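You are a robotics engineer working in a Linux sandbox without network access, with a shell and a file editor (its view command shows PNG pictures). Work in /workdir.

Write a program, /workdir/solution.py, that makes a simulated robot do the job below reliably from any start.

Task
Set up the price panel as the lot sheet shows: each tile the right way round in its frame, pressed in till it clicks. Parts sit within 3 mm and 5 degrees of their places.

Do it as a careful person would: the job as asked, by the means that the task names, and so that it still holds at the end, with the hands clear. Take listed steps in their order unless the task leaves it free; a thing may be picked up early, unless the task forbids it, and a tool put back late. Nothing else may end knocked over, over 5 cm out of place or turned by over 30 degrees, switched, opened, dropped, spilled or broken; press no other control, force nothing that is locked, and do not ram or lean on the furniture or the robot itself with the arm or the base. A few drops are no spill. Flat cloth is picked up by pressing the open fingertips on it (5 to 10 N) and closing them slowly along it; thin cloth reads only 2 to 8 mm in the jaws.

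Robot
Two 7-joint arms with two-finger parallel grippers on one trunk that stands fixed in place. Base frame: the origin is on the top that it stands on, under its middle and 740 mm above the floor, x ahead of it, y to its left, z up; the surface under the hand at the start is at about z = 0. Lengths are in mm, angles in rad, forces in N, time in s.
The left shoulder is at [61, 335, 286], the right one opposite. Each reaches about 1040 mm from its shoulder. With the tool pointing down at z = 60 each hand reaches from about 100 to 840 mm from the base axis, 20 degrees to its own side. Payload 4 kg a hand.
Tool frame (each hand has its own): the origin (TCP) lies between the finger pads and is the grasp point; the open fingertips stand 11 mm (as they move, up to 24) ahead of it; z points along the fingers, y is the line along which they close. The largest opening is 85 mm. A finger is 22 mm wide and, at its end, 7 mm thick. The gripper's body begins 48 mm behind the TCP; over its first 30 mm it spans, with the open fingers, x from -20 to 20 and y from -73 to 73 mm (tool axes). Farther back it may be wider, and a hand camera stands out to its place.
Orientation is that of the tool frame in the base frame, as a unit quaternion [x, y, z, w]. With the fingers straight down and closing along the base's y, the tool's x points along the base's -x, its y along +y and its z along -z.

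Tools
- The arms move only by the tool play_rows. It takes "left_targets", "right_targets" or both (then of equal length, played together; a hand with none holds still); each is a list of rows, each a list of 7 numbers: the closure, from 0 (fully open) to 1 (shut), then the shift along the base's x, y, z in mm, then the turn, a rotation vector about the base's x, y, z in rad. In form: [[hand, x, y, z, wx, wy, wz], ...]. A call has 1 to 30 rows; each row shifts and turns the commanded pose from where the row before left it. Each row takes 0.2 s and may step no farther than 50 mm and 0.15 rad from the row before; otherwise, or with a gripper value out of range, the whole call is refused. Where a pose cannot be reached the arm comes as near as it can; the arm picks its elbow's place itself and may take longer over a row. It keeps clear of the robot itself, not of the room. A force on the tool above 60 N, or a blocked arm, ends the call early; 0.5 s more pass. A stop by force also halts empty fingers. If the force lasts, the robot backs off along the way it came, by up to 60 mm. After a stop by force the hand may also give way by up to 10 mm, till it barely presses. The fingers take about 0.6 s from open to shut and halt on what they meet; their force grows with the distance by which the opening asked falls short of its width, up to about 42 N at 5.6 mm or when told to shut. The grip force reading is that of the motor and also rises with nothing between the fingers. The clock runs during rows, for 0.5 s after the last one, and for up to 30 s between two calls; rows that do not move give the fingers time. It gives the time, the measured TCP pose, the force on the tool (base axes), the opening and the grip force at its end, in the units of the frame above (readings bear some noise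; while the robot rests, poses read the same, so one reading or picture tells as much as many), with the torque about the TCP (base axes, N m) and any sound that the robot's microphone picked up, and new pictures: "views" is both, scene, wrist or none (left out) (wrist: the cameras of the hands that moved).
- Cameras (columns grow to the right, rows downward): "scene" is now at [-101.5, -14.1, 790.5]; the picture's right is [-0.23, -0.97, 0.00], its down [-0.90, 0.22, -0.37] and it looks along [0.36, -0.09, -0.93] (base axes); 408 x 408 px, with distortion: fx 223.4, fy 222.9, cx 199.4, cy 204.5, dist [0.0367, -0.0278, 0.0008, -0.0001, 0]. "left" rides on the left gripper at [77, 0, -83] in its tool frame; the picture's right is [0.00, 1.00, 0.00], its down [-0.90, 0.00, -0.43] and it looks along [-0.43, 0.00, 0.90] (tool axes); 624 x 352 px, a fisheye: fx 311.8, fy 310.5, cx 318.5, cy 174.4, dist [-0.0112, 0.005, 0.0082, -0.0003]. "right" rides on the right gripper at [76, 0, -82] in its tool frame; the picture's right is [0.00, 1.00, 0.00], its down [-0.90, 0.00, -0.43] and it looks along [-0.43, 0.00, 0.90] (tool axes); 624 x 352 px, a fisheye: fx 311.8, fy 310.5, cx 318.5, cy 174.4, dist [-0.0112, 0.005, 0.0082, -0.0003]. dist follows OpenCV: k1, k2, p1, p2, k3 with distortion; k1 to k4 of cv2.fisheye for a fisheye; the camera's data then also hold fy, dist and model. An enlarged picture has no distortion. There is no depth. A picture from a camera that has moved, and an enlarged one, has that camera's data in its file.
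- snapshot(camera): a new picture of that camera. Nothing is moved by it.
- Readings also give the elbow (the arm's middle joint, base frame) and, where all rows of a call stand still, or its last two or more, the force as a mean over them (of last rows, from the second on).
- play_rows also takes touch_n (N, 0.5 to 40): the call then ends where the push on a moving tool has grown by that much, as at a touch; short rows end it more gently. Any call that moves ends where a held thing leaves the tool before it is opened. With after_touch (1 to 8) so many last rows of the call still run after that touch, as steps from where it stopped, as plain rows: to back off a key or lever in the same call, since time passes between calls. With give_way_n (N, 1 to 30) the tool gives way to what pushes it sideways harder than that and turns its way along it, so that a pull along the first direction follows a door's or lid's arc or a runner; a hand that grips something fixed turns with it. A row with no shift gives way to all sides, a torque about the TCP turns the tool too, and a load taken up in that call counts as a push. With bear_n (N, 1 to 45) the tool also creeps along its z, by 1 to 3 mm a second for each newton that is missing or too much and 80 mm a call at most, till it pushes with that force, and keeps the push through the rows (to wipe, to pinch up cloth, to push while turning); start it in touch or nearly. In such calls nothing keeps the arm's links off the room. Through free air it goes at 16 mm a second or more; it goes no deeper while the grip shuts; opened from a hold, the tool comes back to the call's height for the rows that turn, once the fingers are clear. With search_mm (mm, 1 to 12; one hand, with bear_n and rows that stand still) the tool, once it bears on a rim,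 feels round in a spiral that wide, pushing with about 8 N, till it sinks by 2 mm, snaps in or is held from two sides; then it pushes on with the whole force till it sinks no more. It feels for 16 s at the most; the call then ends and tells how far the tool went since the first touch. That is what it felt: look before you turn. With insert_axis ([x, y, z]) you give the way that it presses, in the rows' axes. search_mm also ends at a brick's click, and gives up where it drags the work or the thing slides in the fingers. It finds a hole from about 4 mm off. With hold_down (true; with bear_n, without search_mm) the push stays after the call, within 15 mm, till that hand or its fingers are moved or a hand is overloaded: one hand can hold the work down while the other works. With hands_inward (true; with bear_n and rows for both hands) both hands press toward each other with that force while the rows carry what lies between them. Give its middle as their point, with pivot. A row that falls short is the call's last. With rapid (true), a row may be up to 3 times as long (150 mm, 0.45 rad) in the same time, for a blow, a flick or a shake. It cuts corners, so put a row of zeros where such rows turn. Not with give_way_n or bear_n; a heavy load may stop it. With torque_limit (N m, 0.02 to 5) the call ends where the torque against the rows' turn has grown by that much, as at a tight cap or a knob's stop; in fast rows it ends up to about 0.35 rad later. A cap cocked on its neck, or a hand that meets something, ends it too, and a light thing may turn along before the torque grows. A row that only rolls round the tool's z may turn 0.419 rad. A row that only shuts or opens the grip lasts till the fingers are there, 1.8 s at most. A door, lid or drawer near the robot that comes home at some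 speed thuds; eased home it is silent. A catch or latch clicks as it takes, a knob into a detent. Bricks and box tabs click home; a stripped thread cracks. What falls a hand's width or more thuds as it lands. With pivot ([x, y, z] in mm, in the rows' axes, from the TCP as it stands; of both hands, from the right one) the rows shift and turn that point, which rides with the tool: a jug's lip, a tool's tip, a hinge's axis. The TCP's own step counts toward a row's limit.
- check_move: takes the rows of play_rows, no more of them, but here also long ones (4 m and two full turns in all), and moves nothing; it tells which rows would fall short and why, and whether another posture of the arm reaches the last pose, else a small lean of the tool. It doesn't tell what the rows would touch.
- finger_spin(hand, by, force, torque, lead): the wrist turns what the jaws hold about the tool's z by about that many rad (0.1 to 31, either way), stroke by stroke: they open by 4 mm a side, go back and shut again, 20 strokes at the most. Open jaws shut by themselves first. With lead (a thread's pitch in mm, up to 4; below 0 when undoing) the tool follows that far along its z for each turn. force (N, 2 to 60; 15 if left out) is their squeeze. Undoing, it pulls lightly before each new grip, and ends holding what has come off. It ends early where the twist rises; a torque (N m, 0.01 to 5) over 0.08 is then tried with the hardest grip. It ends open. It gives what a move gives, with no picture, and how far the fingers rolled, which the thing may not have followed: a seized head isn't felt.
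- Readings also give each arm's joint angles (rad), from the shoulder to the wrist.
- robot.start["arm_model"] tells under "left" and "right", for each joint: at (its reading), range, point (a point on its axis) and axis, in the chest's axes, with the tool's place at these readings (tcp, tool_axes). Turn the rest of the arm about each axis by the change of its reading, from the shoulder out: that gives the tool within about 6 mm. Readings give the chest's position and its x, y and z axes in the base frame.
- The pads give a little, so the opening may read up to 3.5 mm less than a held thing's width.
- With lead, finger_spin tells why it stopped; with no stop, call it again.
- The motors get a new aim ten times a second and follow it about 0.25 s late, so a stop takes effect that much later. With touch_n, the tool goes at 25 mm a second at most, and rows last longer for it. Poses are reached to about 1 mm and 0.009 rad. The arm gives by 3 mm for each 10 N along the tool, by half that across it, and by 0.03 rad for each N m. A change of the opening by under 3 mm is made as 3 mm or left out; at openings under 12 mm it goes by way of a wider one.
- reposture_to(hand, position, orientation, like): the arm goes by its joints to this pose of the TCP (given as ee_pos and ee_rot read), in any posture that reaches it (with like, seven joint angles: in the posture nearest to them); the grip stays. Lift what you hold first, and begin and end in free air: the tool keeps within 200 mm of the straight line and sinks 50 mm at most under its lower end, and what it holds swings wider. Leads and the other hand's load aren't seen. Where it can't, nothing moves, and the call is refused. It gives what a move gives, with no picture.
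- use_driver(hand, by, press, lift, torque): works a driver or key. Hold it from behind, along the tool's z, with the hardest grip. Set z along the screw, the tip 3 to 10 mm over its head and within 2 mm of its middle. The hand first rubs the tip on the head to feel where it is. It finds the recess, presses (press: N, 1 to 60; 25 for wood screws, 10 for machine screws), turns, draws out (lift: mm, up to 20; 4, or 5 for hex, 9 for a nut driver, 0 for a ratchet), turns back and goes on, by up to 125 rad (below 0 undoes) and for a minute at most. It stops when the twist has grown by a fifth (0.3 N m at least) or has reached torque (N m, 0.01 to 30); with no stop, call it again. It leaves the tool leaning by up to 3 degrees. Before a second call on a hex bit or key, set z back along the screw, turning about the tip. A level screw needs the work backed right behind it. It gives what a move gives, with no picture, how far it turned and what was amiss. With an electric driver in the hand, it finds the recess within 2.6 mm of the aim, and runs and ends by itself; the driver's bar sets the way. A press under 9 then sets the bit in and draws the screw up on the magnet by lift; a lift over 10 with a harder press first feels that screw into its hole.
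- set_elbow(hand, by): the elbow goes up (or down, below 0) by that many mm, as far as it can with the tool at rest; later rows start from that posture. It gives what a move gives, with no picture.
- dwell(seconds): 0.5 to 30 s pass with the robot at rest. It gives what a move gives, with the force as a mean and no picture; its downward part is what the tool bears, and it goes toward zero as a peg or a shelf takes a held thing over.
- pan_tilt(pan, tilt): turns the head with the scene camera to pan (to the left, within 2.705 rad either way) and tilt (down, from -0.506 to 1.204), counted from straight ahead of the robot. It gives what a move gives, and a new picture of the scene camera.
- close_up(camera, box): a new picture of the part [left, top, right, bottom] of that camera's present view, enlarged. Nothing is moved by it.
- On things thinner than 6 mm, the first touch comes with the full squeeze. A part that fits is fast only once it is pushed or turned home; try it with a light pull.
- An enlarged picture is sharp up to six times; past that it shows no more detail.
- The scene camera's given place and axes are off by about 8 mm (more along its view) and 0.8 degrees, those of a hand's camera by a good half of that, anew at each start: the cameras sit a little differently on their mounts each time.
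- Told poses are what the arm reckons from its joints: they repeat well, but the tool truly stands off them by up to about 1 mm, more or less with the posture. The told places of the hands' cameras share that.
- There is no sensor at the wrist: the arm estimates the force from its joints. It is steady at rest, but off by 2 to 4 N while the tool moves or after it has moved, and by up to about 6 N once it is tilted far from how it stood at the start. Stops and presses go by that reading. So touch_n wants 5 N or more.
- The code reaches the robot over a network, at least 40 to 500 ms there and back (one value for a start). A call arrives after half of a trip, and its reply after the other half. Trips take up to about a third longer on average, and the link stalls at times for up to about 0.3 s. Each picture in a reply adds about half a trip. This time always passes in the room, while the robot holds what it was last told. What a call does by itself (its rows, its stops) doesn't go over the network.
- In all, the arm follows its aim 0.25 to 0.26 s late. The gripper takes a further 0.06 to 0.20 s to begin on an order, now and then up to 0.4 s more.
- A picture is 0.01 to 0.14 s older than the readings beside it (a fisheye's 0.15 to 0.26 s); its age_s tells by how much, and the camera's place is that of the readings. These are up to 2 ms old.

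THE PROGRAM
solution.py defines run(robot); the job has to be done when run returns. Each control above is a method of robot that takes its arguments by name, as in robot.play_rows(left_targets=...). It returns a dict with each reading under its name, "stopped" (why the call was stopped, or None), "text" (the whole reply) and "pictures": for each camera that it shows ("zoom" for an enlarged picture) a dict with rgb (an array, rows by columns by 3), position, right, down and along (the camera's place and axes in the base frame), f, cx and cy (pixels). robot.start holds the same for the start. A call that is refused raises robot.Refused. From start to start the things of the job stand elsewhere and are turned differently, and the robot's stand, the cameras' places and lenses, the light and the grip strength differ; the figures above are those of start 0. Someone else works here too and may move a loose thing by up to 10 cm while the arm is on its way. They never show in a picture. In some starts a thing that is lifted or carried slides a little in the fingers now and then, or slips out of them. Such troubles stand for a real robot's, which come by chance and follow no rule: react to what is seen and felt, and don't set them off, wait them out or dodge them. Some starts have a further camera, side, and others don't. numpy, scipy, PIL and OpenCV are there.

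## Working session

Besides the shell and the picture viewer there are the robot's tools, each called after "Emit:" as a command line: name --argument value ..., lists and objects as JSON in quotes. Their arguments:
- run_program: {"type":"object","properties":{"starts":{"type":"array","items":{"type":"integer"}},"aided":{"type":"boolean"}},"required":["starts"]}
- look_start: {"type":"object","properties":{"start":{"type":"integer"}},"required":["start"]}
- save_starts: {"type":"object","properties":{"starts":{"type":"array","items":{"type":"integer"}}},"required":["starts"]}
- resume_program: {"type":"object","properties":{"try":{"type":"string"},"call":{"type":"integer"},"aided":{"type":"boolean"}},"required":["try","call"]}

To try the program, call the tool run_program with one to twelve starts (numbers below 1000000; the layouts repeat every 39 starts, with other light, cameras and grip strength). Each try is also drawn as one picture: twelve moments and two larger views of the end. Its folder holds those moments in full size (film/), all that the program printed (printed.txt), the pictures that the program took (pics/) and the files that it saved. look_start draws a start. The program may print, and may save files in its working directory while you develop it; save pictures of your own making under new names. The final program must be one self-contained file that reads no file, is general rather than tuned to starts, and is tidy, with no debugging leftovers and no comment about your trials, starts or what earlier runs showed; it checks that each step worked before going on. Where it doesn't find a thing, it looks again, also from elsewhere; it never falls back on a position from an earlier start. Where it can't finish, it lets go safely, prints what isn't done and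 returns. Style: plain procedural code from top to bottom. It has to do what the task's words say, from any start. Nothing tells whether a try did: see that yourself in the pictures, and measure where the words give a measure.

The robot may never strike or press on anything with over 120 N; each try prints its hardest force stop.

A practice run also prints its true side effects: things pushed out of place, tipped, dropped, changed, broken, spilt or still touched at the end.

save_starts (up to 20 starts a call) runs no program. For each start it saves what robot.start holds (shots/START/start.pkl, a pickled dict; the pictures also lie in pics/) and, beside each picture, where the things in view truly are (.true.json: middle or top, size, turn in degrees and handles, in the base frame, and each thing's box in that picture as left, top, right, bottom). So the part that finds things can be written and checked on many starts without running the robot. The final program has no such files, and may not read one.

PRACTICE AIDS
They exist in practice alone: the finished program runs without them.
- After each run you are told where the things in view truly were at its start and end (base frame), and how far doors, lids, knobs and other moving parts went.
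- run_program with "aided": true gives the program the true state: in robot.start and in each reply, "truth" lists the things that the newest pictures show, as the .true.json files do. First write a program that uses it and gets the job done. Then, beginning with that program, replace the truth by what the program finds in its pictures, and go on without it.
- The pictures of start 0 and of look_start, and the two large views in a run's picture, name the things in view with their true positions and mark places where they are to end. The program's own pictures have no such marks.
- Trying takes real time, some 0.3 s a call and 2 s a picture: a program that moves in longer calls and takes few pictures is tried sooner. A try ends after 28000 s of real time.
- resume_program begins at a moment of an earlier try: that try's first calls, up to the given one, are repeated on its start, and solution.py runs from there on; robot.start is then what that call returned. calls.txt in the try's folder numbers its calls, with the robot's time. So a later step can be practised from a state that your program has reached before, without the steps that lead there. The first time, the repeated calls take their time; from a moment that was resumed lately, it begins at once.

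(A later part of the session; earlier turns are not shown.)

```bash
cd /workdir && cat dev/parts/30*
```

```text
# ---------------------------------------------------------------- the arms: model and planning

CAMERA_IN_TOOL = make_pose((77, 0, -83), (0, -0.444, 0)) @ make_pose(turn=(0, 0, np.pi / 2))
HAND_DOWN = make_pose(turn=(0, np.pi, 0))
PARKED = np.array([0, 0, 0, 0.4, 0, 1.5])

# Balls (x, y, z, radius) that stand for the head's mast, and for a hand in its tool frame.
MAST_BALLS = np.array(
    [(0, 0, 15, 52)]
    + [(x, y, 90, 18) for x in range(-105, 61, 15) for y in (-14, 14)]
    + [(5 - 0.19 * z, 0, z, 22) for z in range(100, 680, 20)]
    + [(-110, 0, 700, 50), (-110, 0, 780, 70)], float)
HAND_BALLS = np.array([(0, -52, -63, 22), (0, 52, -63, 22), (0, -25, -65, 22), (0, 25, -65, 22),
                       (0, 0, -110, 42), (77, 0, -95, 28), (50, 0, -125, 25),
                       (0, 0, -160, 48), (0, 0, -210, 46), (0, 0, -260, 48)], float)
LINK_BALLS = 13


def arm_chain(start, hand):
    model = start["arm_model"][hand]
    chest = make_pose(start["chest position"])
    chest[:3, :3] = np.array(start["chest axes"]).T
    tool = make_pose(model["tcp"])
    tool[:3, :3] = Rotation.from_matrix(np.array(model["tool_axes"]).T).as_matrix()
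    axes = np.array(model["axis"]) @ chest[:3, :3].T
    return SimpleNamespace(at=np.array(model["at"]), limits=np.array(model["range"]), tool=chest @ tool,
                           points=carry(chest, model["point"]),
                           axes=axes / np.linalg.norm(axes, axis=1, keepdims=True))


def forward(chain, joints):
    """For each row of joint angles: the tool's pose, and the joints' points and axes."""
    joints = np.atleast_2d(joints)
    frame = np.tile(np.eye(4), (len(joints), 1, 1))
    points, axes = np.zeros((2, len(joints), 7, 3))
    for j, (point, axis) in enumerate(zip(chain.points, chain.axes)):
        points[:, j] = frame[:, :3, :3] @ point + frame[:, :3, 3]
        axes[:, j] = frame[:, :3, :3] @ axis
        twist = np.zeros((4, 4))
        twist[:3, :3] = np.cross(np.eye(3), axis)
        twist[:3, 3] = -twist[:3, :3] @ point
        angle = (joints[:, j] - chain.at[j])[:, None, None]
        frame = frame @ (np.eye(4) + np.sin(angle) * twist + (1 - np.cos(angle)) * (twist @ twist))
    return frame @ chain.tool, points, axes


def inverse(chain, poses, seeds, rounds=22, margin=0.07):
    """Joint angles near the seeds that reach the poses, and which of them do."""
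    joints, miss = np.array(seeds, float), np.ones(len(seeds))
    low, high = chain.limits[:, 0] + margin, chain.limits[:, 1] - margin
    low[3] += 0.15
    for _ in range(rounds):
        busy = miss > 3e-4
        if not busy.any():
            break
        tool, points, axes = forward(chain, joints[busy])
        turn = Rotation.from_matrix(poses[busy, :3, :3] @ tool[:, :3, :3].transpose(0, 2, 1)).as_rotvec()
        error = np.hstack([(poses[busy, :3, 3] - tool[:, :3, 3]) / 300, turn])
        jacobian = np.concatenate([np.cross(axes, tool[:, None, :3, 3] - points) / 300, axes], 2)
        square = jacobian.transpose(0, 2, 1) @ jacobian + 0.002 * np.eye(6)
        step = (jacobian @ np.linalg.solve(square, error[..., None]))[..., 0]
        joints[busy] += step / np.maximum(1, np.abs(step).max(1, keepdims=True) / 0.6)
        joints[:, ::2] = (joints[:, ::2] + np.pi) % (2 * np.pi) - np.pi
        joints[:, 1::2] = np.clip(joints[:, 1::2], low[1::2], high[1::2])
        miss[busy] = np.abs(error).max(1)
    return joints, (miss < 0.003) & ((joints >= low) & (joints <= high)).all(1)


def joints_of(rig, hand):
    return np.array(rig.reading[hand + "_joint angles"], float)


def parked_joints(rig, hand):
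    return np.r_[PARKED, joints_of(rig, hand)[6].clip(-2.9, 2.9)]


def tool_pose(rig, hand):
    return make_pose(rig.reading[hand + "_ee_pos"],
                     Rotation.from_quat(rig.reading[hand + "_ee_rot"]).as_rotvec())


def gap_of(rig, hand):
    return rig.reading[hand + "_finger_gap"]


def other(hand):
    return HANDS[1 - HANDS.index(hand)]


def tip_length(opening):
    """How far the fingertips stand ahead of the TCP."""
    return np.sqrt(57 ** 2 - (opening / 2 - 6) ** 2) - 32.8


def arm_balls(rig, hand, joints, opening):
    """Balls along the links, the hand and the fingers, for each row of joint angles."""
    tool, points, _ = forward(rig.chain[hand], joints)
    shoulder, elbow, wrist = points[:, 1, None], points[:, 3, None], points[:, 5, None]
    links = np.concatenate([shoulder + np.linspace(0.2, 1, 7)[:, None] * (elbow - shoulder),
                            elbow + np.linspace(1 / 6, 1, 6)[:, None] * (wrist - elbow)], 1)
    fingers = [ball for side in (-1, 1) for ball in (
        (0, side * (opening / 2 + 18), -28, 20), (0, side * (opening / 2 + 5), -3, 14))]
    local = np.vstack([HAND_BALLS, fingers])
    radii = np.r_[np.linspace(62, 48, LINK_BALLS), local[:, 3]]
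    return np.concatenate([links, carry(tool, local[:, :3])], 1), radii, tool


def column_balls(rig, hand):
    x, y, _ = rig.chain[hand].points[0]
    return np.array([(x, y, z, 48 if z < 200 else 60) for z in range(10, 291, 35)])


def robot_balls(rig, hand, other_joints):
    """All of the robot but this hand's own arm."""
    centres, radii, _ = arm_balls(rig, other(hand), other_joints, 85)
    return np.vstack([MAST_BALLS, column_balls(rig, other(hand)), np.c_[centres[0], radii]])


def ball_gap(centres, radii, balls):
    flat = centres.reshape(-1, 3)
    square = (flat ** 2).sum(1)[:, None] - 2 * flat @ balls[:, :3].T + (balls[:, :3] ** 2).sum(1)
    gap = (np.sqrt(np.maximum(square, 0)) - balls[:, 3]).min(1)
    return (gap.reshape(centres.shape[:2]) - radii).min(1)


def sheet_gap(rig, points):
    """How far points lie outside the wedge of the lot sheet and its stand."""
    if rig.sheet is None:
        return points[..., 2] - SHEET_SIZE[2] - 10
    x, y, z = np.moveaxis(carry(np.linalg.inv(rig.sheet), points), -1, 0)
    front = z * np.cos(SHEET_LEAN) - (y + SHEET_SIZE[1] / 2 + 3) * np.sin(SHEET_LEAN)
    profile = np.max([front, z - SHEET_SIZE[2], y - SHEET_SIZE[1] / 2], 0)
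    side = np.abs(x) - SHEET_SIZE[0] / 2
    return np.where((profile > 0) & (side > 0), np.hypot(profile, side), np.maximum(profile, side))


def work_area(rig):
    """The outward normals and the offsets of the sides of the area that the job takes up."""
    hull = cv2.convexHull(np.array(rig.spots, np.float32))[:, 0]
    sides = np.roll(hull, -1, 0) - hull
    normals = sides[:, ::-1] * [1, -1] / np.linalg.norm(sides, axis=1, keepdims=True)
    return normals, (normals * hull).sum(1)


def clearance(rig, hand, joints, opening, other_joints, floor=None):
    """For each row of joint angles, the room left to the robot, the sheet, the table and the wall.

    A wall may stand behind the sheet, so on that side the arm stays over the work area.
    With floor, the fingertips and a held tile have to stay that high, too.
    """
    centres, radii, tool = arm_balls(rig, hand, joints, opening)
    table = (centres[..., 2] - radii)[:, :-4].min(1) - SEATED_TOP
    if floor is not None:
        tips = [(x, side * opening / 2, tip_length(opening)) for x in (-11, 11) for side in (-1, 1)]
        ahead = carry(tool, np.vstack([tips, rig.load[hand]]))
        table = np.minimum(table, 4 * (ahead[..., 2].min(1) - floor))
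        centres, radii = np.concatenate([centres, ahead], 1), np.r_[radii, np.full(ahead.shape[1], 3)]
    own = slice(LINK_BALLS - 1, None)
    upper_arm = np.linalg.norm(centres[:, own, None] - centres[:, None, :5], axis=3) - radii[:5]
    normals, offsets = work_area(rig)
    walled = normals @ rig.sheet[:2, 1] > 0.6 if rig.sheet is not None else np.ones(len(normals), bool)
    leeway = np.where(walled, np.where(np.arange(len(radii)) < LINK_BALLS - 2, 55, 115)[:, None], 230)
    return np.min([
        table,
        (sheet_gap(rig, centres) - radii).min(1) - 4,
        ball_gap(centres, radii, robot_balls(rig, hand, other_joints)),
        ball_gap(centres[:, own], radii[own], column_balls(rig, hand)),
        (upper_arm.min(2) - radii[own]).min(1),
        (offsets + leeway - centres[..., :2] @ normals.T).min((1, 2)),
    ], 0)


def postures(rig, hand, poses, opening, rise=0.0, floor=None):
    """For each tool pose the handiest posture and its cost, which is infinite where there is none.

    With rise, the pose that much higher has to be within reach as well, and its posture is given.
    """
    chain, poses = rig.chain[hand], np.array(poses)
    best, cost = np.zeros((len(poses), 7)), np.full(len(poses), np.inf)
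    reach = poses[:, :3, 3] - 309.5 * poses[:, :3, 2] - chain.points[1]
    near = np.nonzero(np.abs(np.linalg.norm(reach, axis=1) - 490) < 250)[0]
    if not len(near):
        return best, cost
    swings = np.array([(0, 0.5), (0.35, 0.5), (-0.35, 0.5), (0.8, 0.6), (-0.8, 0.6), (1.4, 0.7), (-1.4, 0.7)])
    which = np.repeat(near, len(swings))
    swing, lean = np.tile(swings, (len(near), 1)).T
    seeds = np.tile([0, 0, 0, 1.6, 0, 1.0, 0], (len(which), 1))
    seeds[:, 0] = chain.axes[0, 2] * np.arctan2(reach[which, 1], reach[which, 0]) + swing
    seeds[:, 1], seeds[:, 2] = lean, swing
    tool, _, axes = forward(chain, seeds)
    seeds[:, 6] = np.arctan2((np.cross(tool[:, :3, 0], poses[which, :3, 0]) * axes[:, 6]).sum(1),
                             (tool[:, :3, 0] * poses[which, :3, 0]).sum(1))
    joints, good = inverse(chain, poses[which], seeds)
    stages = [joints]
    if rise:
        joints, also = inverse(chain, shifted(poses[which], (0, 0, rise)), joints, 8)
        good &= also & (np.abs(joints - stages[0]).max(1) < 0.9)
        stages.append(joints)
    costs = np.full(len(joints), np.inf)
    if good.any():
        stages = np.array(stages)[:, good]
        parked = parked_joints(rig, other(hand))
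        room = np.min([clearance(rig, hand, stage, opening, parked, floor) for stage in stages], 0)
        slack = np.minimum(stages - chain.limits[:, 0], chain.limits[:, 1] - stages).min((0, 2))
        costs[good] = (np.abs(joints[good] - joints_of(rig, hand)).max(1) * 0.25 + np.abs(swing[good]) * 0.5
                       + np.clip(1 - room / 40, 0, 1) * 2 + np.clip(1 - slack / 0.3, 0, 1) * 2
                       + np.where(room > 0, 0, np.inf))
    costs = costs.reshape(len(near), -1)
    best[near] = joints.reshape(len(near), -1, 7)[np.arange(len(near)), costs.argmin(1)]
    cost[near] = costs.min(1)
    return best, cost


def level_path(rig, hand, start, goal, count):
    """Postures near the straight way of the joints that keep the held tile level and low."""
    chain, in_hand = rig.chain[hand], rig.in_hand[hand]
    seeds = np.linspace(start, goal, count + 1)
    tiles = forward(chain, seeds)[0] @ in_hand
    heights = np.linspace(tiles[0, 2, 3], tiles[-1, 2, 3], count + 1)
    level = np.array([flat_pose(*tile[:2, 3], height, yaw_of(tile)) for tile, height in zip(tiles, heights)])
    joints, good = inverse(chain, level @ np.linalg.inv(in_hand), seeds)
    return [start, *np.where(good[:, None], joints, seeds)[1:-1], goal]


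def plan_path(rig, hand, goal):
    """Postures that lead to the goal by straight moves of the joints, or None."""
    chain, start, other_joints = rig.chain[hand], joints_of(rig, hand), joints_of(rig, other(hand))
    ends = np.array([start, goal])
    room_at_ends = clearance(rig, hand, ends, gap_of(rig, hand), other_joints, SEATED_TOP)

    def free(a, b):
        way = np.linspace(a, b, int(np.abs(b - a)[:6].max() / 0.04 + abs(b - a)[6] / 0.15) + 2)
        wanted = (room_at_ends - 3 + 25 * np.abs(way[:, None] - ends).max(2)).min(1).clip(None, 22)
        return (clearance(rig, hand, way, gap_of(rig, hand), other_joints, SEATED_TOP) >= wanted).all()

    if rig.in_hand[hand] is not None:
        for count in (1, 2, 3, 4, 6):
            route = level_path(rig, hand, start, goal, count)
            halfway = forward(chain, np.add(route[:-1], route[1:]) / 2)[0] @ rig.in_hand[hand]
            low = halfway[:, 2, 3].max() < CARRY_HEIGHT + 15 or count == 6
            if low and all(free(a, b) for a, b in zip(route, route[1:])):
                return route[1:]
    if free(start, goal):
        return [goal]
    # Grow a tree from each end, upward at first, till the two can be joined.
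    trees = [[[start]], [[goal]]]
    for tree, end in zip(trees, ends):
        for height in (40, 100, 200, 300):
            raised, good = inverse(chain, shifted(forward(chain, end)[0], (0, 0, height)), [tree[-1][-1]], 10)
            if good[0] and free(tree[-1][-1], raised[0]):
                tree.append(tree[-1] + [raised[0]])
    pairs = sorted(((a, b) for a in trees[0] for b in trees[1]), key=lambda pair: len(pair[0]) + len(pair[1]))
    route = next((a + b[::-1] for a, b in pairs if free(a[-1], b[-1])), None)
    low, high = chain.limits[:, 0] + 0.1, chain.limits[:, 1] - 0.1
    for attempt in range(0 if route else 1500):
        grown, waiting = trees[attempt % 2], trees[1 - attempt % 2]
        aim = start + rig.random.random(7) * (goal - start) + rig.random.normal(0, 0.5, 7)
        branch = min(grown, key=lambda way: np.abs(way[-1] - aim).sum())
        step = np.clip(aim, low, high) - branch[-1]
        aim = branch[-1] + step * min(1, 0.7 / np.abs(step).max())
        if free(branch[-1], aim):
            grown.append(branch + [aim])
            facing = min(waiting, key=lambda way: np.abs(way[-1] - aim).sum())
            if free(aim, facing[-1]):
                route = (grown[-1] + facing[::-1])[::1 if attempt % 2 == 0 else -1]
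                break
    if not route:
        return None
    path, at = [], 0
    while at < len(route) - 1:
        at = next(k for k in range(len(route) - 1, at, -1) if k == at + 1 or free(route[at], route[k]))
        path.append(route[at])
    return path


# ---------------------------------------------------------------- the arms: moving

def remember(rig, reply):
    rig.reading = {**rig.reading, **reply}
    rig.slipped |= "left the tool" in (reply["stopped"] or "")
    rig.clicked |= any(sound in reply["text"] for sound in ("heard: snap", "heard: click"))
    if (reply["stopped"] and "as much as was asked" not in reply["stopped"]) or "heard" in reply["text"]: print("    ", reply["t"], reply["stopped"], [l for l in reply["text"].split("\n") if "heard" in l])  #DEV
    return reply


def travel(rig, hand, goal):
    """Takes the arm through free air to a posture. Returns whether it got there."""
    chain = rig.chain[hand]
    path = plan_path(rig, hand, goal)
    if path is None or len(path) > 1: print("    path", hand, path and len(path))  #DEV
    for waypoint in path or []:
        start = joints_of(rig, hand)
        places = forward(chain, np.linspace(start, waypoint, 9))[0][:, :3, 3]
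        bow = np.linalg.norm(places - np.linspace(places[0], places[-1], 9), axis=1).max()
        for joints in np.linspace(start, waypoint, int(np.sqrt(bow / 60)) + 2)[1:]:
            pose = forward(chain, joints)[0][0]
            try:
                reply = remember(rig, rig.robot.reposture_to(
                    hand=hand, position=pose[:3, 3].tolist(), like=joints.tolist(),
                    orientation=Rotation.from_matrix(pose[:3, :3]).as_quat().tolist()))
            except rig.robot.Refused as refusal:
                print("    refused", hand, start.round(2), joints.round(2), refusal)  #DEV
                return False
            if np.abs(joints_of(rig, hand) - joints).max() > 0.3: print("    off posture", hand, joints.round(2), joints_of(rig, hand).round(2))  #DEV
            if reply["stopped"] or np.abs(joints_of(rig, hand) - joints).max() > 0.8:
                return False
    return np.linalg.norm(tool_pose(rig, hand)[:3, 3] - forward(chain, goal)[0][0, :3, 3]) < 10


def play(rig, hand, rows, **options):
    rows = [[float(rig.closure[hand]), *map(float, row)] for row in rows]
    return remember(rig, rig.robot.play_rows(**{hand + "_targets": rows}, **options))


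def glide(rig, hand, target, stride=30.0, **options):
    """Moves the tool in a straight line."""
    shift, turn = pose_step(tool_pose(rig, hand), target)
    count = int(min(29, max(np.linalg.norm(shift) / stride, np.linalg.norm(turn) / 0.12))) + 1
    return play(rig, hand, [np.r_[shift, turn] / count] * count, **options)


def settle(rig, hand, target, within=0.5):
    """Glides to a pose and takes out what the motors leave over. Returns whether it is near."""
    for _ in range(3):
        stopped = glide(rig, hand, target)["stopped"]
        shift, turn = pose_step(tool_pose(rig, hand), target)
        miss = max(np.linalg.norm(shift), 80 * np.linalg.norm(turn))
        if stopped or miss < within:
            break
    return not stopped and miss < 2.0


def lift(rig, hand, by):
    return glide(rig, hand, shifted(tool_pose(rig, hand), (0, 0, by)))


def touch_down(rig, hand, depth):
    """Lowers the tool gently by this much at most. Returns whether it met something."""
    return bool(glide(rig, hand, shifted(tool_pose(rig, hand), (0, 0, -depth)), 2.0, touch_n=8)["stopped"])


def set_opening(rig, hand, opening):
    closure = float(np.clip(1 - opening / 85, 0, 1))
    if closure != rig.closure[hand]:
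        rig.closure[hand] = closure
        play(rig, hand, [np.zeros(6)])


def park(rig, hand):
    """Stands the arm upright, out of the other's way."""
    goal = parked_joints(rig, hand)
    return np.abs(joints_of(rig, hand) - goal).max() < 0.3 or travel(rig, hand, goal)


def go_to(rig, hand, goal):
    """Parks the other arm and takes this one to a posture. Returns whether it got there."""
    if not park(rig, other(hand)):
        park(rig, hand)
        park(rig, other(hand))
    rig.active = hand
    return travel(rig, hand, goal)


def make_rig(robot):
    """All that is known about the robot and the table."""
    chain = {hand: arm_chain(robot.start, hand) for hand in HANDS}
    return SimpleNamespace(
        robot=robot, reading=dict(robot.start), chain=chain, active=None, clicked=False, slipped=False,
        random=np.random.default_rng(0), mount={hand: np.eye(4) for hand in HANDS},
        closure={hand: 0.0 for hand in HANDS}, in_hand={hand: None for hand in HANDS},
        load={hand: np.zeros((0, 3)) for hand in HANDS}, panel=None, sheet=None, tiles={}, seated={},
        spots=[spot[:2] for hand in HANDS for spot in (chain[hand].points[1], chain[hand].tool[:3, 3])])
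```

```bash
cd /workdir && cat dev/parts/40* dev/parts/50*
```

```text
# ---------------------------------------------------------------- what lies on the table

def frame_pose(panel, slot):
    """Where the face of a tile lies once it is seated in this frame."""
    return panel @ make_pose((*FRAMES[slot][:2], TILE_THICKNESS))


def at_height(pose, height):
    return flat_pose(*pose[:2, 3], height, yaw_of(pose))


def filled_frames(rig):
    return [FRAMES[slot] for slot in rig.seated]


def things_gap(rig, points, but):
    """How far each set of points stays from the panel and from all tiles but the named one."""
    boxes = [(at_height(rig.panel, RIM_TOP), PANEL_SIZE)]
    boxes += [(tile.pose, TILES[name][:2]) for name, tile in rig.tiles.items() if name != but]
    boxes += [(frame_pose(rig.panel, slot), FRAMES[slot][2:]) for slot in rig.seated]
    gaps = []
    for pose, size in boxes:
        local = carry(np.linalg.inv(pose), points)
        beside = (np.abs(local[..., :2]) - np.divide(size, 2)).max(-1)
        gaps.append(np.maximum(beside, 4 * local[..., 2]).min(-1))
    return np.min(gaps, 0)


def footprint(name, pose):
    """Points on the table under a tile's outline."""
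    return carry(pose, border_edges(*TILES[name][:2], 6.0)[0]) * [1, 1, 0]


def is_known(rig, name):
    return name in rig.tiles and rig.tiles[name].sure


def note_tile(rig, tile):
    """Enters a sighting, unless it is a doubtful one of a tile or a place that is known better."""
    if tile is None or tile.name in rig.seated.values():
        return
    rivals = [known for known in rig.tiles.values() if known.name == tile.name
              or np.linalg.norm(known.pose[:3, 3] - tile.pose[:3, 3]) < 10]
    if tile.sure or not any(known.sure for known in rivals):
        for known in rivals:
            if known.name != tile.name and known.sure is not None:
                del rig.tiles[known.name]
        rig.tiles[tile.name] = tile
    if tile.sure:
        rig.spots.append(tile.pose[:2, 3])


def note_tiles(rig, view):
    """Enters the tiles that the view shows on the table."""
    for colour, middle, angle, extent in tile_blobs(view):
        spot = np.array([[*middle, TILE_THICKNESS]])
        on_panel = (np.abs(carry(np.linalg.inv(rig.panel), spot)[0, :2]) < np.divide(PANEL_SIZE, 2)).all()
        if not on_panel and passes_sheet(rig, view.pose[:3, 3], spot)[0]:
            note_tile(rig, identify(view, colour, middle, angle, extent))


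def locate_tile(rig, view, name, guess, search, turns):
    """Finds a tile near a guess, be it on the table or on top of something. Returns a record or None."""
    pattern = template(name, 1.0)[1:-1, 1:-1]
    matches = [match(view, guess @ flat_pose(0, 0, 0, turn), pattern, search) for turn in turns]
    eye, tiles = view.pose[:3, 3], []
    for score, pose in sorted(matches, key=lambda found: -found[0])[:1 + len(turns) // 20]:
        ray = (pose[:3, 3] - eye) / (pose[2, 3] - eye[2])
        flat, *raised = (flat_pose(*(eye + ray * (z - eye[2])), yaw_of(pose)) for z in (TILE_THICKNESS, 17, 23, 29))
        tile = fit_tile(view, name, flat)
        if tile is None or not tile.sure or things_gap(rig, footprint(name, tile.pose), name) < -1.5:
            tile = best_of([tile, *(fit_tile(view, name, start, ANY_WAY, (4, 2.5, 1.5, 1)) for start in (pose, *raised))])
        if tile and tile.name == name and 8 < tile.pose[2, 3] < 45:
            tiles.append(tile)
    return best_of(tiles)


# ---------------------------------------------------------------- looking

def snapshot(rig, hand):
    """A picture from a hand's camera, with the parts of the robot that may hide things in it."""
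    reply = rig.robot.snapshot(camera=hand)
    spy(reply)  #DEV
    view = make_view(reply["pictures"][hand], rig.mount[hand])
    centres, radii, _ = arm_balls(rig, hand, joints_of(rig, hand), gap_of(rig, hand))
    apart = np.linalg.norm(centres[0] - view.pose[:3, 3], axis=1) > radii + 25
    view.hand = hand
    view.balls = np.vstack([robot_balls(rig, hand, joints_of(rig, other(hand))), column_balls(rig, hand),
                            np.c_[centres[0], radii][apart]])
    keep(rig, view)  #DEV
    return view


def close_up(rig, view, points, border=8):
    """An enlarged picture of the part of the hand camera's present view that holds the points."""
    pixels = project(view, points)
    middle = (pixels.min(0) + pixels.max(0)) / 2
    half = np.minimum(np.maximum(np.ptp(pixels, axis=0) / 2 + border, 40), view.size / 2 - 1)
    middle = np.clip(middle, half, view.size - 1 - half)
    box = [int(value) for value in (*(middle - half), *(middle + half))]
    return make_view(rig.robot.close_up(camera=view.hand, box=box)["pictures"]["zoom"], rig.mount[view.hand])


def passes_sheet(rig, eyes, points):
    if rig.sheet is None:
        return np.ones(len(points - eyes), bool)
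    return sheet_gap(rig, eyes + np.linspace(0, 1, 30)[:, None, None] * (points - eyes)).min(0) > 0


def passes_balls(balls, eyes, points):
    eyes, lines = np.broadcast_arrays(eyes, points - eyes)
    to_balls = balls[:, :3] - eyes[:, None]
    along = ((to_balls * lines[:, None]).sum(2) / (lines ** 2).sum(1)[:, None]).clip(0, 1)
    return (np.linalg.norm(to_balls - along[..., None] * lines[:, None], axis=2) > balls[:, 3]).all(1)


def well_seen(rig, view, points):
    """Whether a tile at each of these points would show whole and large enough to be read."""
    eye = view.pose[:3, 3]
    fineness = view.focal[0] * (eye[2] - points[:, 2]) / ((points - eye) ** 2).sum(1)
    return ((fineness > 0.48) & in_picture(view, project(view, points), 35) & passes_sheet(rig, eye, points)
            & passes_balls(view.balls + [0, 0, 0, 10], eye, points))


def look_at(rig, face, distance, earlier, hands=HANDS):
    """Brings a camera before a face, placed unlike in the earlier views. Returns its view or None."""
    cameras, costs = [], []
    for lean in (0, 0.3, 0.6, 0.9):
        for bearing in np.arange(8 if lean else 1) * np.pi / 4:
            side = make_pose(turn=(lean * np.cos(bearing), lean * np.sin(bearing), 0))
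            for roll in np.arange(8) * np.pi / 4:
                aim = face @ side @ flat_pose(0, 0, 0, roll)
                for stretch in (1.0, 1.3):
                    cameras.append(aim @ make_pose((0, 0, distance * stretch), (np.pi - 0.1, 0, 0)))
                    costs.append(2.5 * lean + 4 * (stretch - 1))
    cameras, costs = np.array(cameras), np.array(costs) + rig.random.uniform(0, 0.2, len(costs))
    for view in earlier:
        apart = Rotation.from_matrix(view.pose[:3, :3].T @ cameras[:, :3, :3]).magnitude()
        away = np.linalg.norm(cameras[:, :3, 3] - view.pose[:3, 3], axis=1) / distance
        costs += 4 * np.clip(1 - apart / 1.4, 0, 1) + 4 * np.clip(1 - away / 0.6, 0, 1)
    target, choices = carry(face, [[0, 0, 12]]), []
    for hand in hands:
        balls = np.vstack([robot_balls(rig, hand, parked_joints(rig, other(hand))), column_balls(rig, hand)])
        clear = passes_balls(balls + [0, 0, 0, 12], cameras[:, :3, 3], target) & passes_sheet(rig, cameras[:, :3, 3], target)
        if clear.any():
            joints, efforts = postures(rig, hand, cameras[clear] @ np.linalg.inv(CAMERA_IN_TOOL), 85, floor=60)
            totals = costs[clear] + efforts + 1.0 * (hand != rig.active)
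            choices += [(totals[k], hand, joints[k]) for k in np.argsort(totals)[:3] if totals[k] < np.inf]
    for total, hand, joints in sorted(choices, key=lambda choice: choice[0])[:3]:
        if go_to(rig, hand, joints):
            print(f"  look {hand} at {face[:3, 3].round()} cost {total:.1f} t={rig.reading['t']}")  #DEV
            set_opening(rig, hand, 85)
            earlier.append(snapshot(rig, hand))
            return earlier[-1]
    print("  no look at", face[:3, 3].round())  #DEV
    return None


def note_panel(rig, pose):
    if pose is not None:
        rig.panel = at_height(pose, PANEL_FLOOR)
        rig.spots.append(pose[:2, 3])
    return pose is not None


def sees_panel(rig, view):
    """Whether the view shows the panel. If so, its pose is brought up to date."""
    return note_panel(rig, find_panel(view, rig.panel, ON_TABLE, filled_frames(rig)))


def note_sheet(rig, picture):
    if picture is not None:
        foot = at_height(picture, 0) @ make_pose((-SHEET_PICTURE_AT[0], -SHEET_PICTURE_AT[1], 0))
        rig.sheet = foot
        rig.spots.append(foot[:2, 3])
    return picture is not None


def find_panel_and_sheet(rig):
    """Looks round from above, first by turning the raised hands and then from other places."""
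    def inspect(view):
        if rig.panel is None:
            note_panel(rig, find_panel(view, None, LOOSELY_ON_TABLE))
        if rig.sheet is None:
            note_sheet(rig, find_sheet_picture(view, None))
        return rig.panel is not None and rig.sheet is not None

    for hand in HANDS:
        lift(rig, hand, max(10, 370 - tool_pose(rig, hand)[2, 3]))
    for turn in (0, 1.57, 1.57):
        for hand in HANDS:
            joints = joints_of(rig, hand)
            joints[6] -= turn * np.sign(rig.chain[hand].at[6])
            if (turn == 0 or travel(rig, hand, joints)) and inspect(snapshot(rig, hand)):
                return True
    earlier = []
    for spot in 2 * [(300, -100), (600, -100), (450, -330), (450, 300)]:
        view = look_at(rig, flat_pose(*spot, 60, 0), 450, earlier)
        if view and inspect(view):
            return True
    return False


def find_panel_again(rig):
    """Measures the panel anew. Returns the view in which it was found, or None."""
    earlier = []
    for distance in (330, 420, 420, 500):
        view = look_at(rig, rig.panel, distance, earlier)
        if view and sees_panel(rig, view):
            return view
    return None


def calibrate(rig, hand):
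    """Finds how the hand's camera truly sits, from views of the panel taken several ways round.

    Returns the views, corrected, or None.
    """
    earlier, sightings = [], []
    for _ in range(7):
        view = look_at(rig, rig.panel, 320, earlier, [hand])
        pose = view and find_panel(view, rig.panel, LOOSELY_ON_TABLE)
        if pose is None:
            continue
        sightings = sightings[-2:] + [(view, measure_edges(view, pose, panel_edges(view, pose), 2.0)[0])]
        rig.panel = at_height(pose, PANEL_FLOOR)
        if len(sightings) < 3:
            continue

        def misfits(x):
            mount, panel = make_pose(x[:3], x[3:6]), rig.panel @ flat_pose(x[6], x[7], 0, x[8])
            return [distances(SimpleNamespace(**{**vars(view), "pose": view.pose @ mount}), panel) - x[9]
                    for view, distances in sightings]

        x, _ = solve(lambda x: np.concatenate(misfits(x)), (8, 8, 12, 0.02, 0.02, 0.02, 20, 20, 0.1, 0.3), 0.1, 10)
        print("  mount", hand, x.round(3), [round(np.percentile(np.abs(m), 70), 2) for m in misfits(x)])  #DEV
        if max(np.percentile(np.abs(misfit), 70) for misfit in misfits(x)) < 0.6:
            rig.mount[hand] = make_pose(x[:3], x[3:6])
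            note_panel(rig, rig.panel @ flat_pose(x[6], x[7], 0, x[8]))
            for view in earlier:
                view.pose = view.pose @ rig.mount[hand]
            return earlier
    return None


def read_sheet(rig):
    """The tile that the lot sheet shows in each frame that could be read."""
    wanted, earlier, scale = {}, [], SHEET_PICTURE_SCALE
    for distance in (360, 320, 420, 320, 420):
        view = look_at(rig, rig.sheet @ PICTURE_ON_SHEET, distance, earlier)
        picture = view and find_sheet_picture(view, rig.sheet @ PICTURE_ON_SHEET)
        if not note_sheet(rig, picture):
            continue
        zoom = close_up(rig, view, carry(picture, corners(*PANEL_SIZE) * scale))
        for slot, (x, y, *size) in enumerate(FRAMES):
            name, score, lead = read_face(zoom, picture @ make_pose((x * scale, y * scale, 0)), size, 3, scale)
            print(f"   read {name} {score:.2f} {lead:.2f}", end="")  #DEV
            if score > 0.7 and lead > 0.08:
                wanted[slot] = name
        print()  #DEV
        if len(wanted) == len(FRAMES):
            break
    return wanted


def search_table(rig, names, earlier):
    """Looks over the table, outward from what is known on it, till the named tiles are found."""
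    grid = raster(1800, 1800, 1 / 36) + [*rig.panel[:2, 3], TILE_THICKNESS]
    cells = grid.reshape(-1, 3)
    feet = np.array([(0, 0)] + [rig.chain[hand].points[0, :2] for hand in HANDS])
    from_feet = np.linalg.norm(cells[:, None, :2] - feet, axis=2).min(1)
    unseen = 1.0 * ((from_feet > 65) & (from_feet < 1100) & (sheet_gap(rig, cells) > 10)
                    & (carry(np.linalg.inv(rig.sheet), cells)[:, 1] < SHEET_SIZE[1] / 2))
    for view in earlier:
        note_tiles(rig, view)
        unseen[well_seen(rig, view, cells)] *= 0.1
    for _ in range(20):
        print("  missing", [name for name in names if not is_known(rig, name)])  #DEV
        if all(is_known(rig, name) for name in names):
            break
        from_known = np.linalg.norm(cells[:, None, :2] - np.array(rig.spots), axis=2).min(1)
        promise = unseen * np.exp(-from_known / 100)
        promise *= ndimage.gaussian_filter(promise.reshape(grid.shape[:2]), 2.0).ravel() ** 2
        target = cells[promise.argmax()]
        doubts = [rig.tiles[name] for name in names if name in rig.tiles and rig.tiles[name].sure is False]
        if doubts:
            target = rig.tiles.pop(doubts[0].name).pose[:3, 3]
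        unseen[np.linalg.norm(cells - target, axis=1) < 80] *= 0.3
        view = look_at(rig, make_pose(target), 260 if doubts else 360, [])
        if view:
            note_tiles(rig, view)
            unseen[well_seen(rig, view, cells)] *= 0.1


def find_tile_again(rig, name):
    """Looks for a tile round where it was last, and then all over the table."""
    earlier = []
    last = rig.tiles.pop(name).pose if name in rig.tiles else None
    for distance in () if last is None else (300, 380, 300):
        view = look_at(rig, at_height(last, TILE_THICKNESS), distance, earlier)
        if view is None:
            continue
        sees_panel(rig, view)
        note_tiles(rig, view)
        if not is_known(rig, name) or things_gap(rig, footprint(name, rig.tiles[name].pose), name) < 0:
            note_tile(rig, locate_tile(rig, view, name, at_height(last, 17), 110, np.arange(90) * np.pi / 45))
        if is_known(rig, name):
            return
    search_table(rig, [name], earlier)
# ---------------------------------------------------------------- choosing grips

TIP_HEIGHT = 3.3
LOOK_HEIGHT = 60.0


def finger_gap(rig, name, tools, span, opening):
    """How far the fingers, closed on a span or opened wider, stay from the things about."""
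    points = [(x, side * y, tip_length(span) - back) for x in (-11, -4, 4, 11) for side in (-1, 1)
              for y in (span / 2 + 3, opening / 2 + 7.5) for back in (0, 7, 14, 21)]
    return things_gap(rig, carry(tools, points), name)


def tool_over(x, depth, tilt, span):
    """The tool, leaning about its closing line, with the fingertips this far under a face at x."""
    tip = make_pose((x - 10 * np.sin(tilt), 0, 11 * abs(np.sin(tilt)) - depth), (0, tilt, 0))
    return tip @ HAND_DOWN @ make_pose((0, 0, -tip_length(span)))


def grips(name):
    """The ways to hold a tile: the tool's pose in the tile's frame, the span, the tilt and a cost."""
    width, height = TILES[name][:2]
    for quarter in range(4):
        span, length = (width, height) if quarter % 2 else (height, width)
        if span > 60:
            continue
        far = length / 2 - 14
        for tilt in (0, 0.25, -0.25, 0.5, -0.5, 0.75, -0.75, 0.9, 1.05):
            for x in (0, far / 2, -far / 2, far, -far) if length > 60 else (0, far, -far) if far > 5 else (0,):
                pose = flat_pose(0, 0, 0, quarter * np.pi / 2) @ tool_over(x, TILE_THICKNESS - TIP_HEIGHT, tilt, span)
                yield SimpleNamespace(pose=pose, span=span, tilt=tilt, cost=2.5 * abs(tilt) + abs(x) / 25)


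def ways_to_pick(rig, name, pose):
    """The grips that a hand can take on the tile at this pose, the cheapest first."""
    ways = []
    for span in TILES[name][:2]:
        options = [grip for grip in grips(name) if grip.span == span]
        if not options:
            continue
        tools = pose @ np.array([grip.pose for grip in options])
        room = finger_gap(rig, name, tools, span, span + 10)
        for hand in HANDS:
            joints, costs = postures(rig, hand, tools, span + 10, LOOK_HEIGHT)
            costs += np.clip(4 - room, 0, None) * 0.6 + 0.7 * (hand != rig.active)
            ways += [SimpleNamespace(hand=hand, grip=grip, joints=joints[k], cost=costs[k] + grip.cost)
                     for k, grip in enumerate(options) if costs[k] < np.inf and room[k] > -1]
    return sorted(ways, key=lambda way: way.cost)


def plan_direct(rig, name, slot, ways):
    """The best of the ways to pick that also serves to set the tile into its frame, or None."""
    frame, plans = frame_pose(rig.panel, slot), []
    for hand in HANDS:
        for span in TILES[name][:2]:
            options = [way for way in ways if way.hand == hand and way.grip.span == span
                       and -0.3 < way.grip.tilt < 0.8]
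            if not options:
                continue
            tools = frame @ np.array([way.grip.pose for way in options])
            joints, costs = postures(rig, hand, tools, span + 8, CARRY_HEIGHT - SEATED_TOP)
            room = finger_gap(rig, name, shifted(tools, (0, 0, 1.5)), span, span + 8)
            plans += [SimpleNamespace(**vars(way), goal=None, total=way.cost + costs[k] + way.grip.cost / 2
                                      + 0.15 * np.abs(joints[k] - way.joints).max())
                      for k, way in enumerate(options) if costs[k] < np.inf and room[k] > 2]
    return min(plans, key=lambda plan: plan.total, default=None)


def free_spots(rig, name):
    """Spots in the work area where the tile can lie turned any way, the handiest first."""
    spots = raster(900, 900, 1 / 30).reshape(-1, 3) + [*rig.panel[:2, 3], 0]
    normals, offsets = work_area(rig)
    radius = np.hypot(*TILES[name][:2]) / 2
    room = np.min([things_gap(rig, spots[:, None], name) - 10, sheet_gap(rig, spots) - 90,
                   (offsets - spots[:, :2] @ normals.T).min(1) + radius,
                   np.linalg.norm(spots, axis=1) - 150], 0) - radius
    reach = np.array([np.linalg.norm(spots[:, :2] - rig.chain[hand].points[1, :2], axis=1) for hand in HANDS])
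    cost = np.abs(reach - 480).min(0) + 0.5 * np.linalg.norm(spots - rig.tiles[name].pose[:3, 3], axis=1)
    usable = (room > 8) & (reach.min(0) > 200)
    return spots[usable][np.argsort((cost - 4 * np.minimum(room, 25))[usable])]


def plan_staging(rig, name, slot, ways):
    """A way to pick the tile and a free spot to lay it on, from which it can go into its frame."""
    tried, plans = [], []
    for spot in free_spots(rig, name):
        if any(np.linalg.norm(spot - earlier) < 80 for earlier in tried):
            continue
        tried.append(spot)
        goals = np.array([flat_pose(*spot[:2], TILE_THICKNESS, yaw) for yaw in np.arange(12) * np.pi / 6])
        options = []
        for way in [way for hand in HANDS for way in [way for way in ways if way.hand == hand][:2]]:
            joints, costs = postures(rig, way.hand, goals @ way.grip.pose, way.grip.span + 10, LOOK_HEIGHT)
            options += zip(way.cost + costs + 0.25 * np.abs(joints - way.joints).max(1), goals, [way] * 12)
        cost, goal, way = min(options, key=lambda option: option[0])
        onward = cost < np.inf and plan_direct(rig, name, slot, ways_to_pick(rig, name, goal))
        if onward:
            plans.append(SimpleNamespace(**vars(way), goal=goal, total=cost + onward.total))
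        if len(plans) == 2 or len(tried) == 6:
            break
    return min(plans, key=lambda plan: plan.total, default=None)


def plan_move(rig, name, slot):
    """How to take the tile to its frame (goal None) or to a handier spot first, or None."""
    ways = ways_to_pick(rig, name, rig.tiles[name].pose)
    plans = [plan_direct(rig, name, slot, ways)]
    if ways and (plans[0] is None or plans[0].total > 8):
        plans.append(plan_staging(rig, name, slot, ways))
    return min(filter(None, plans), key=lambda plan: plan.total, default=None)
```

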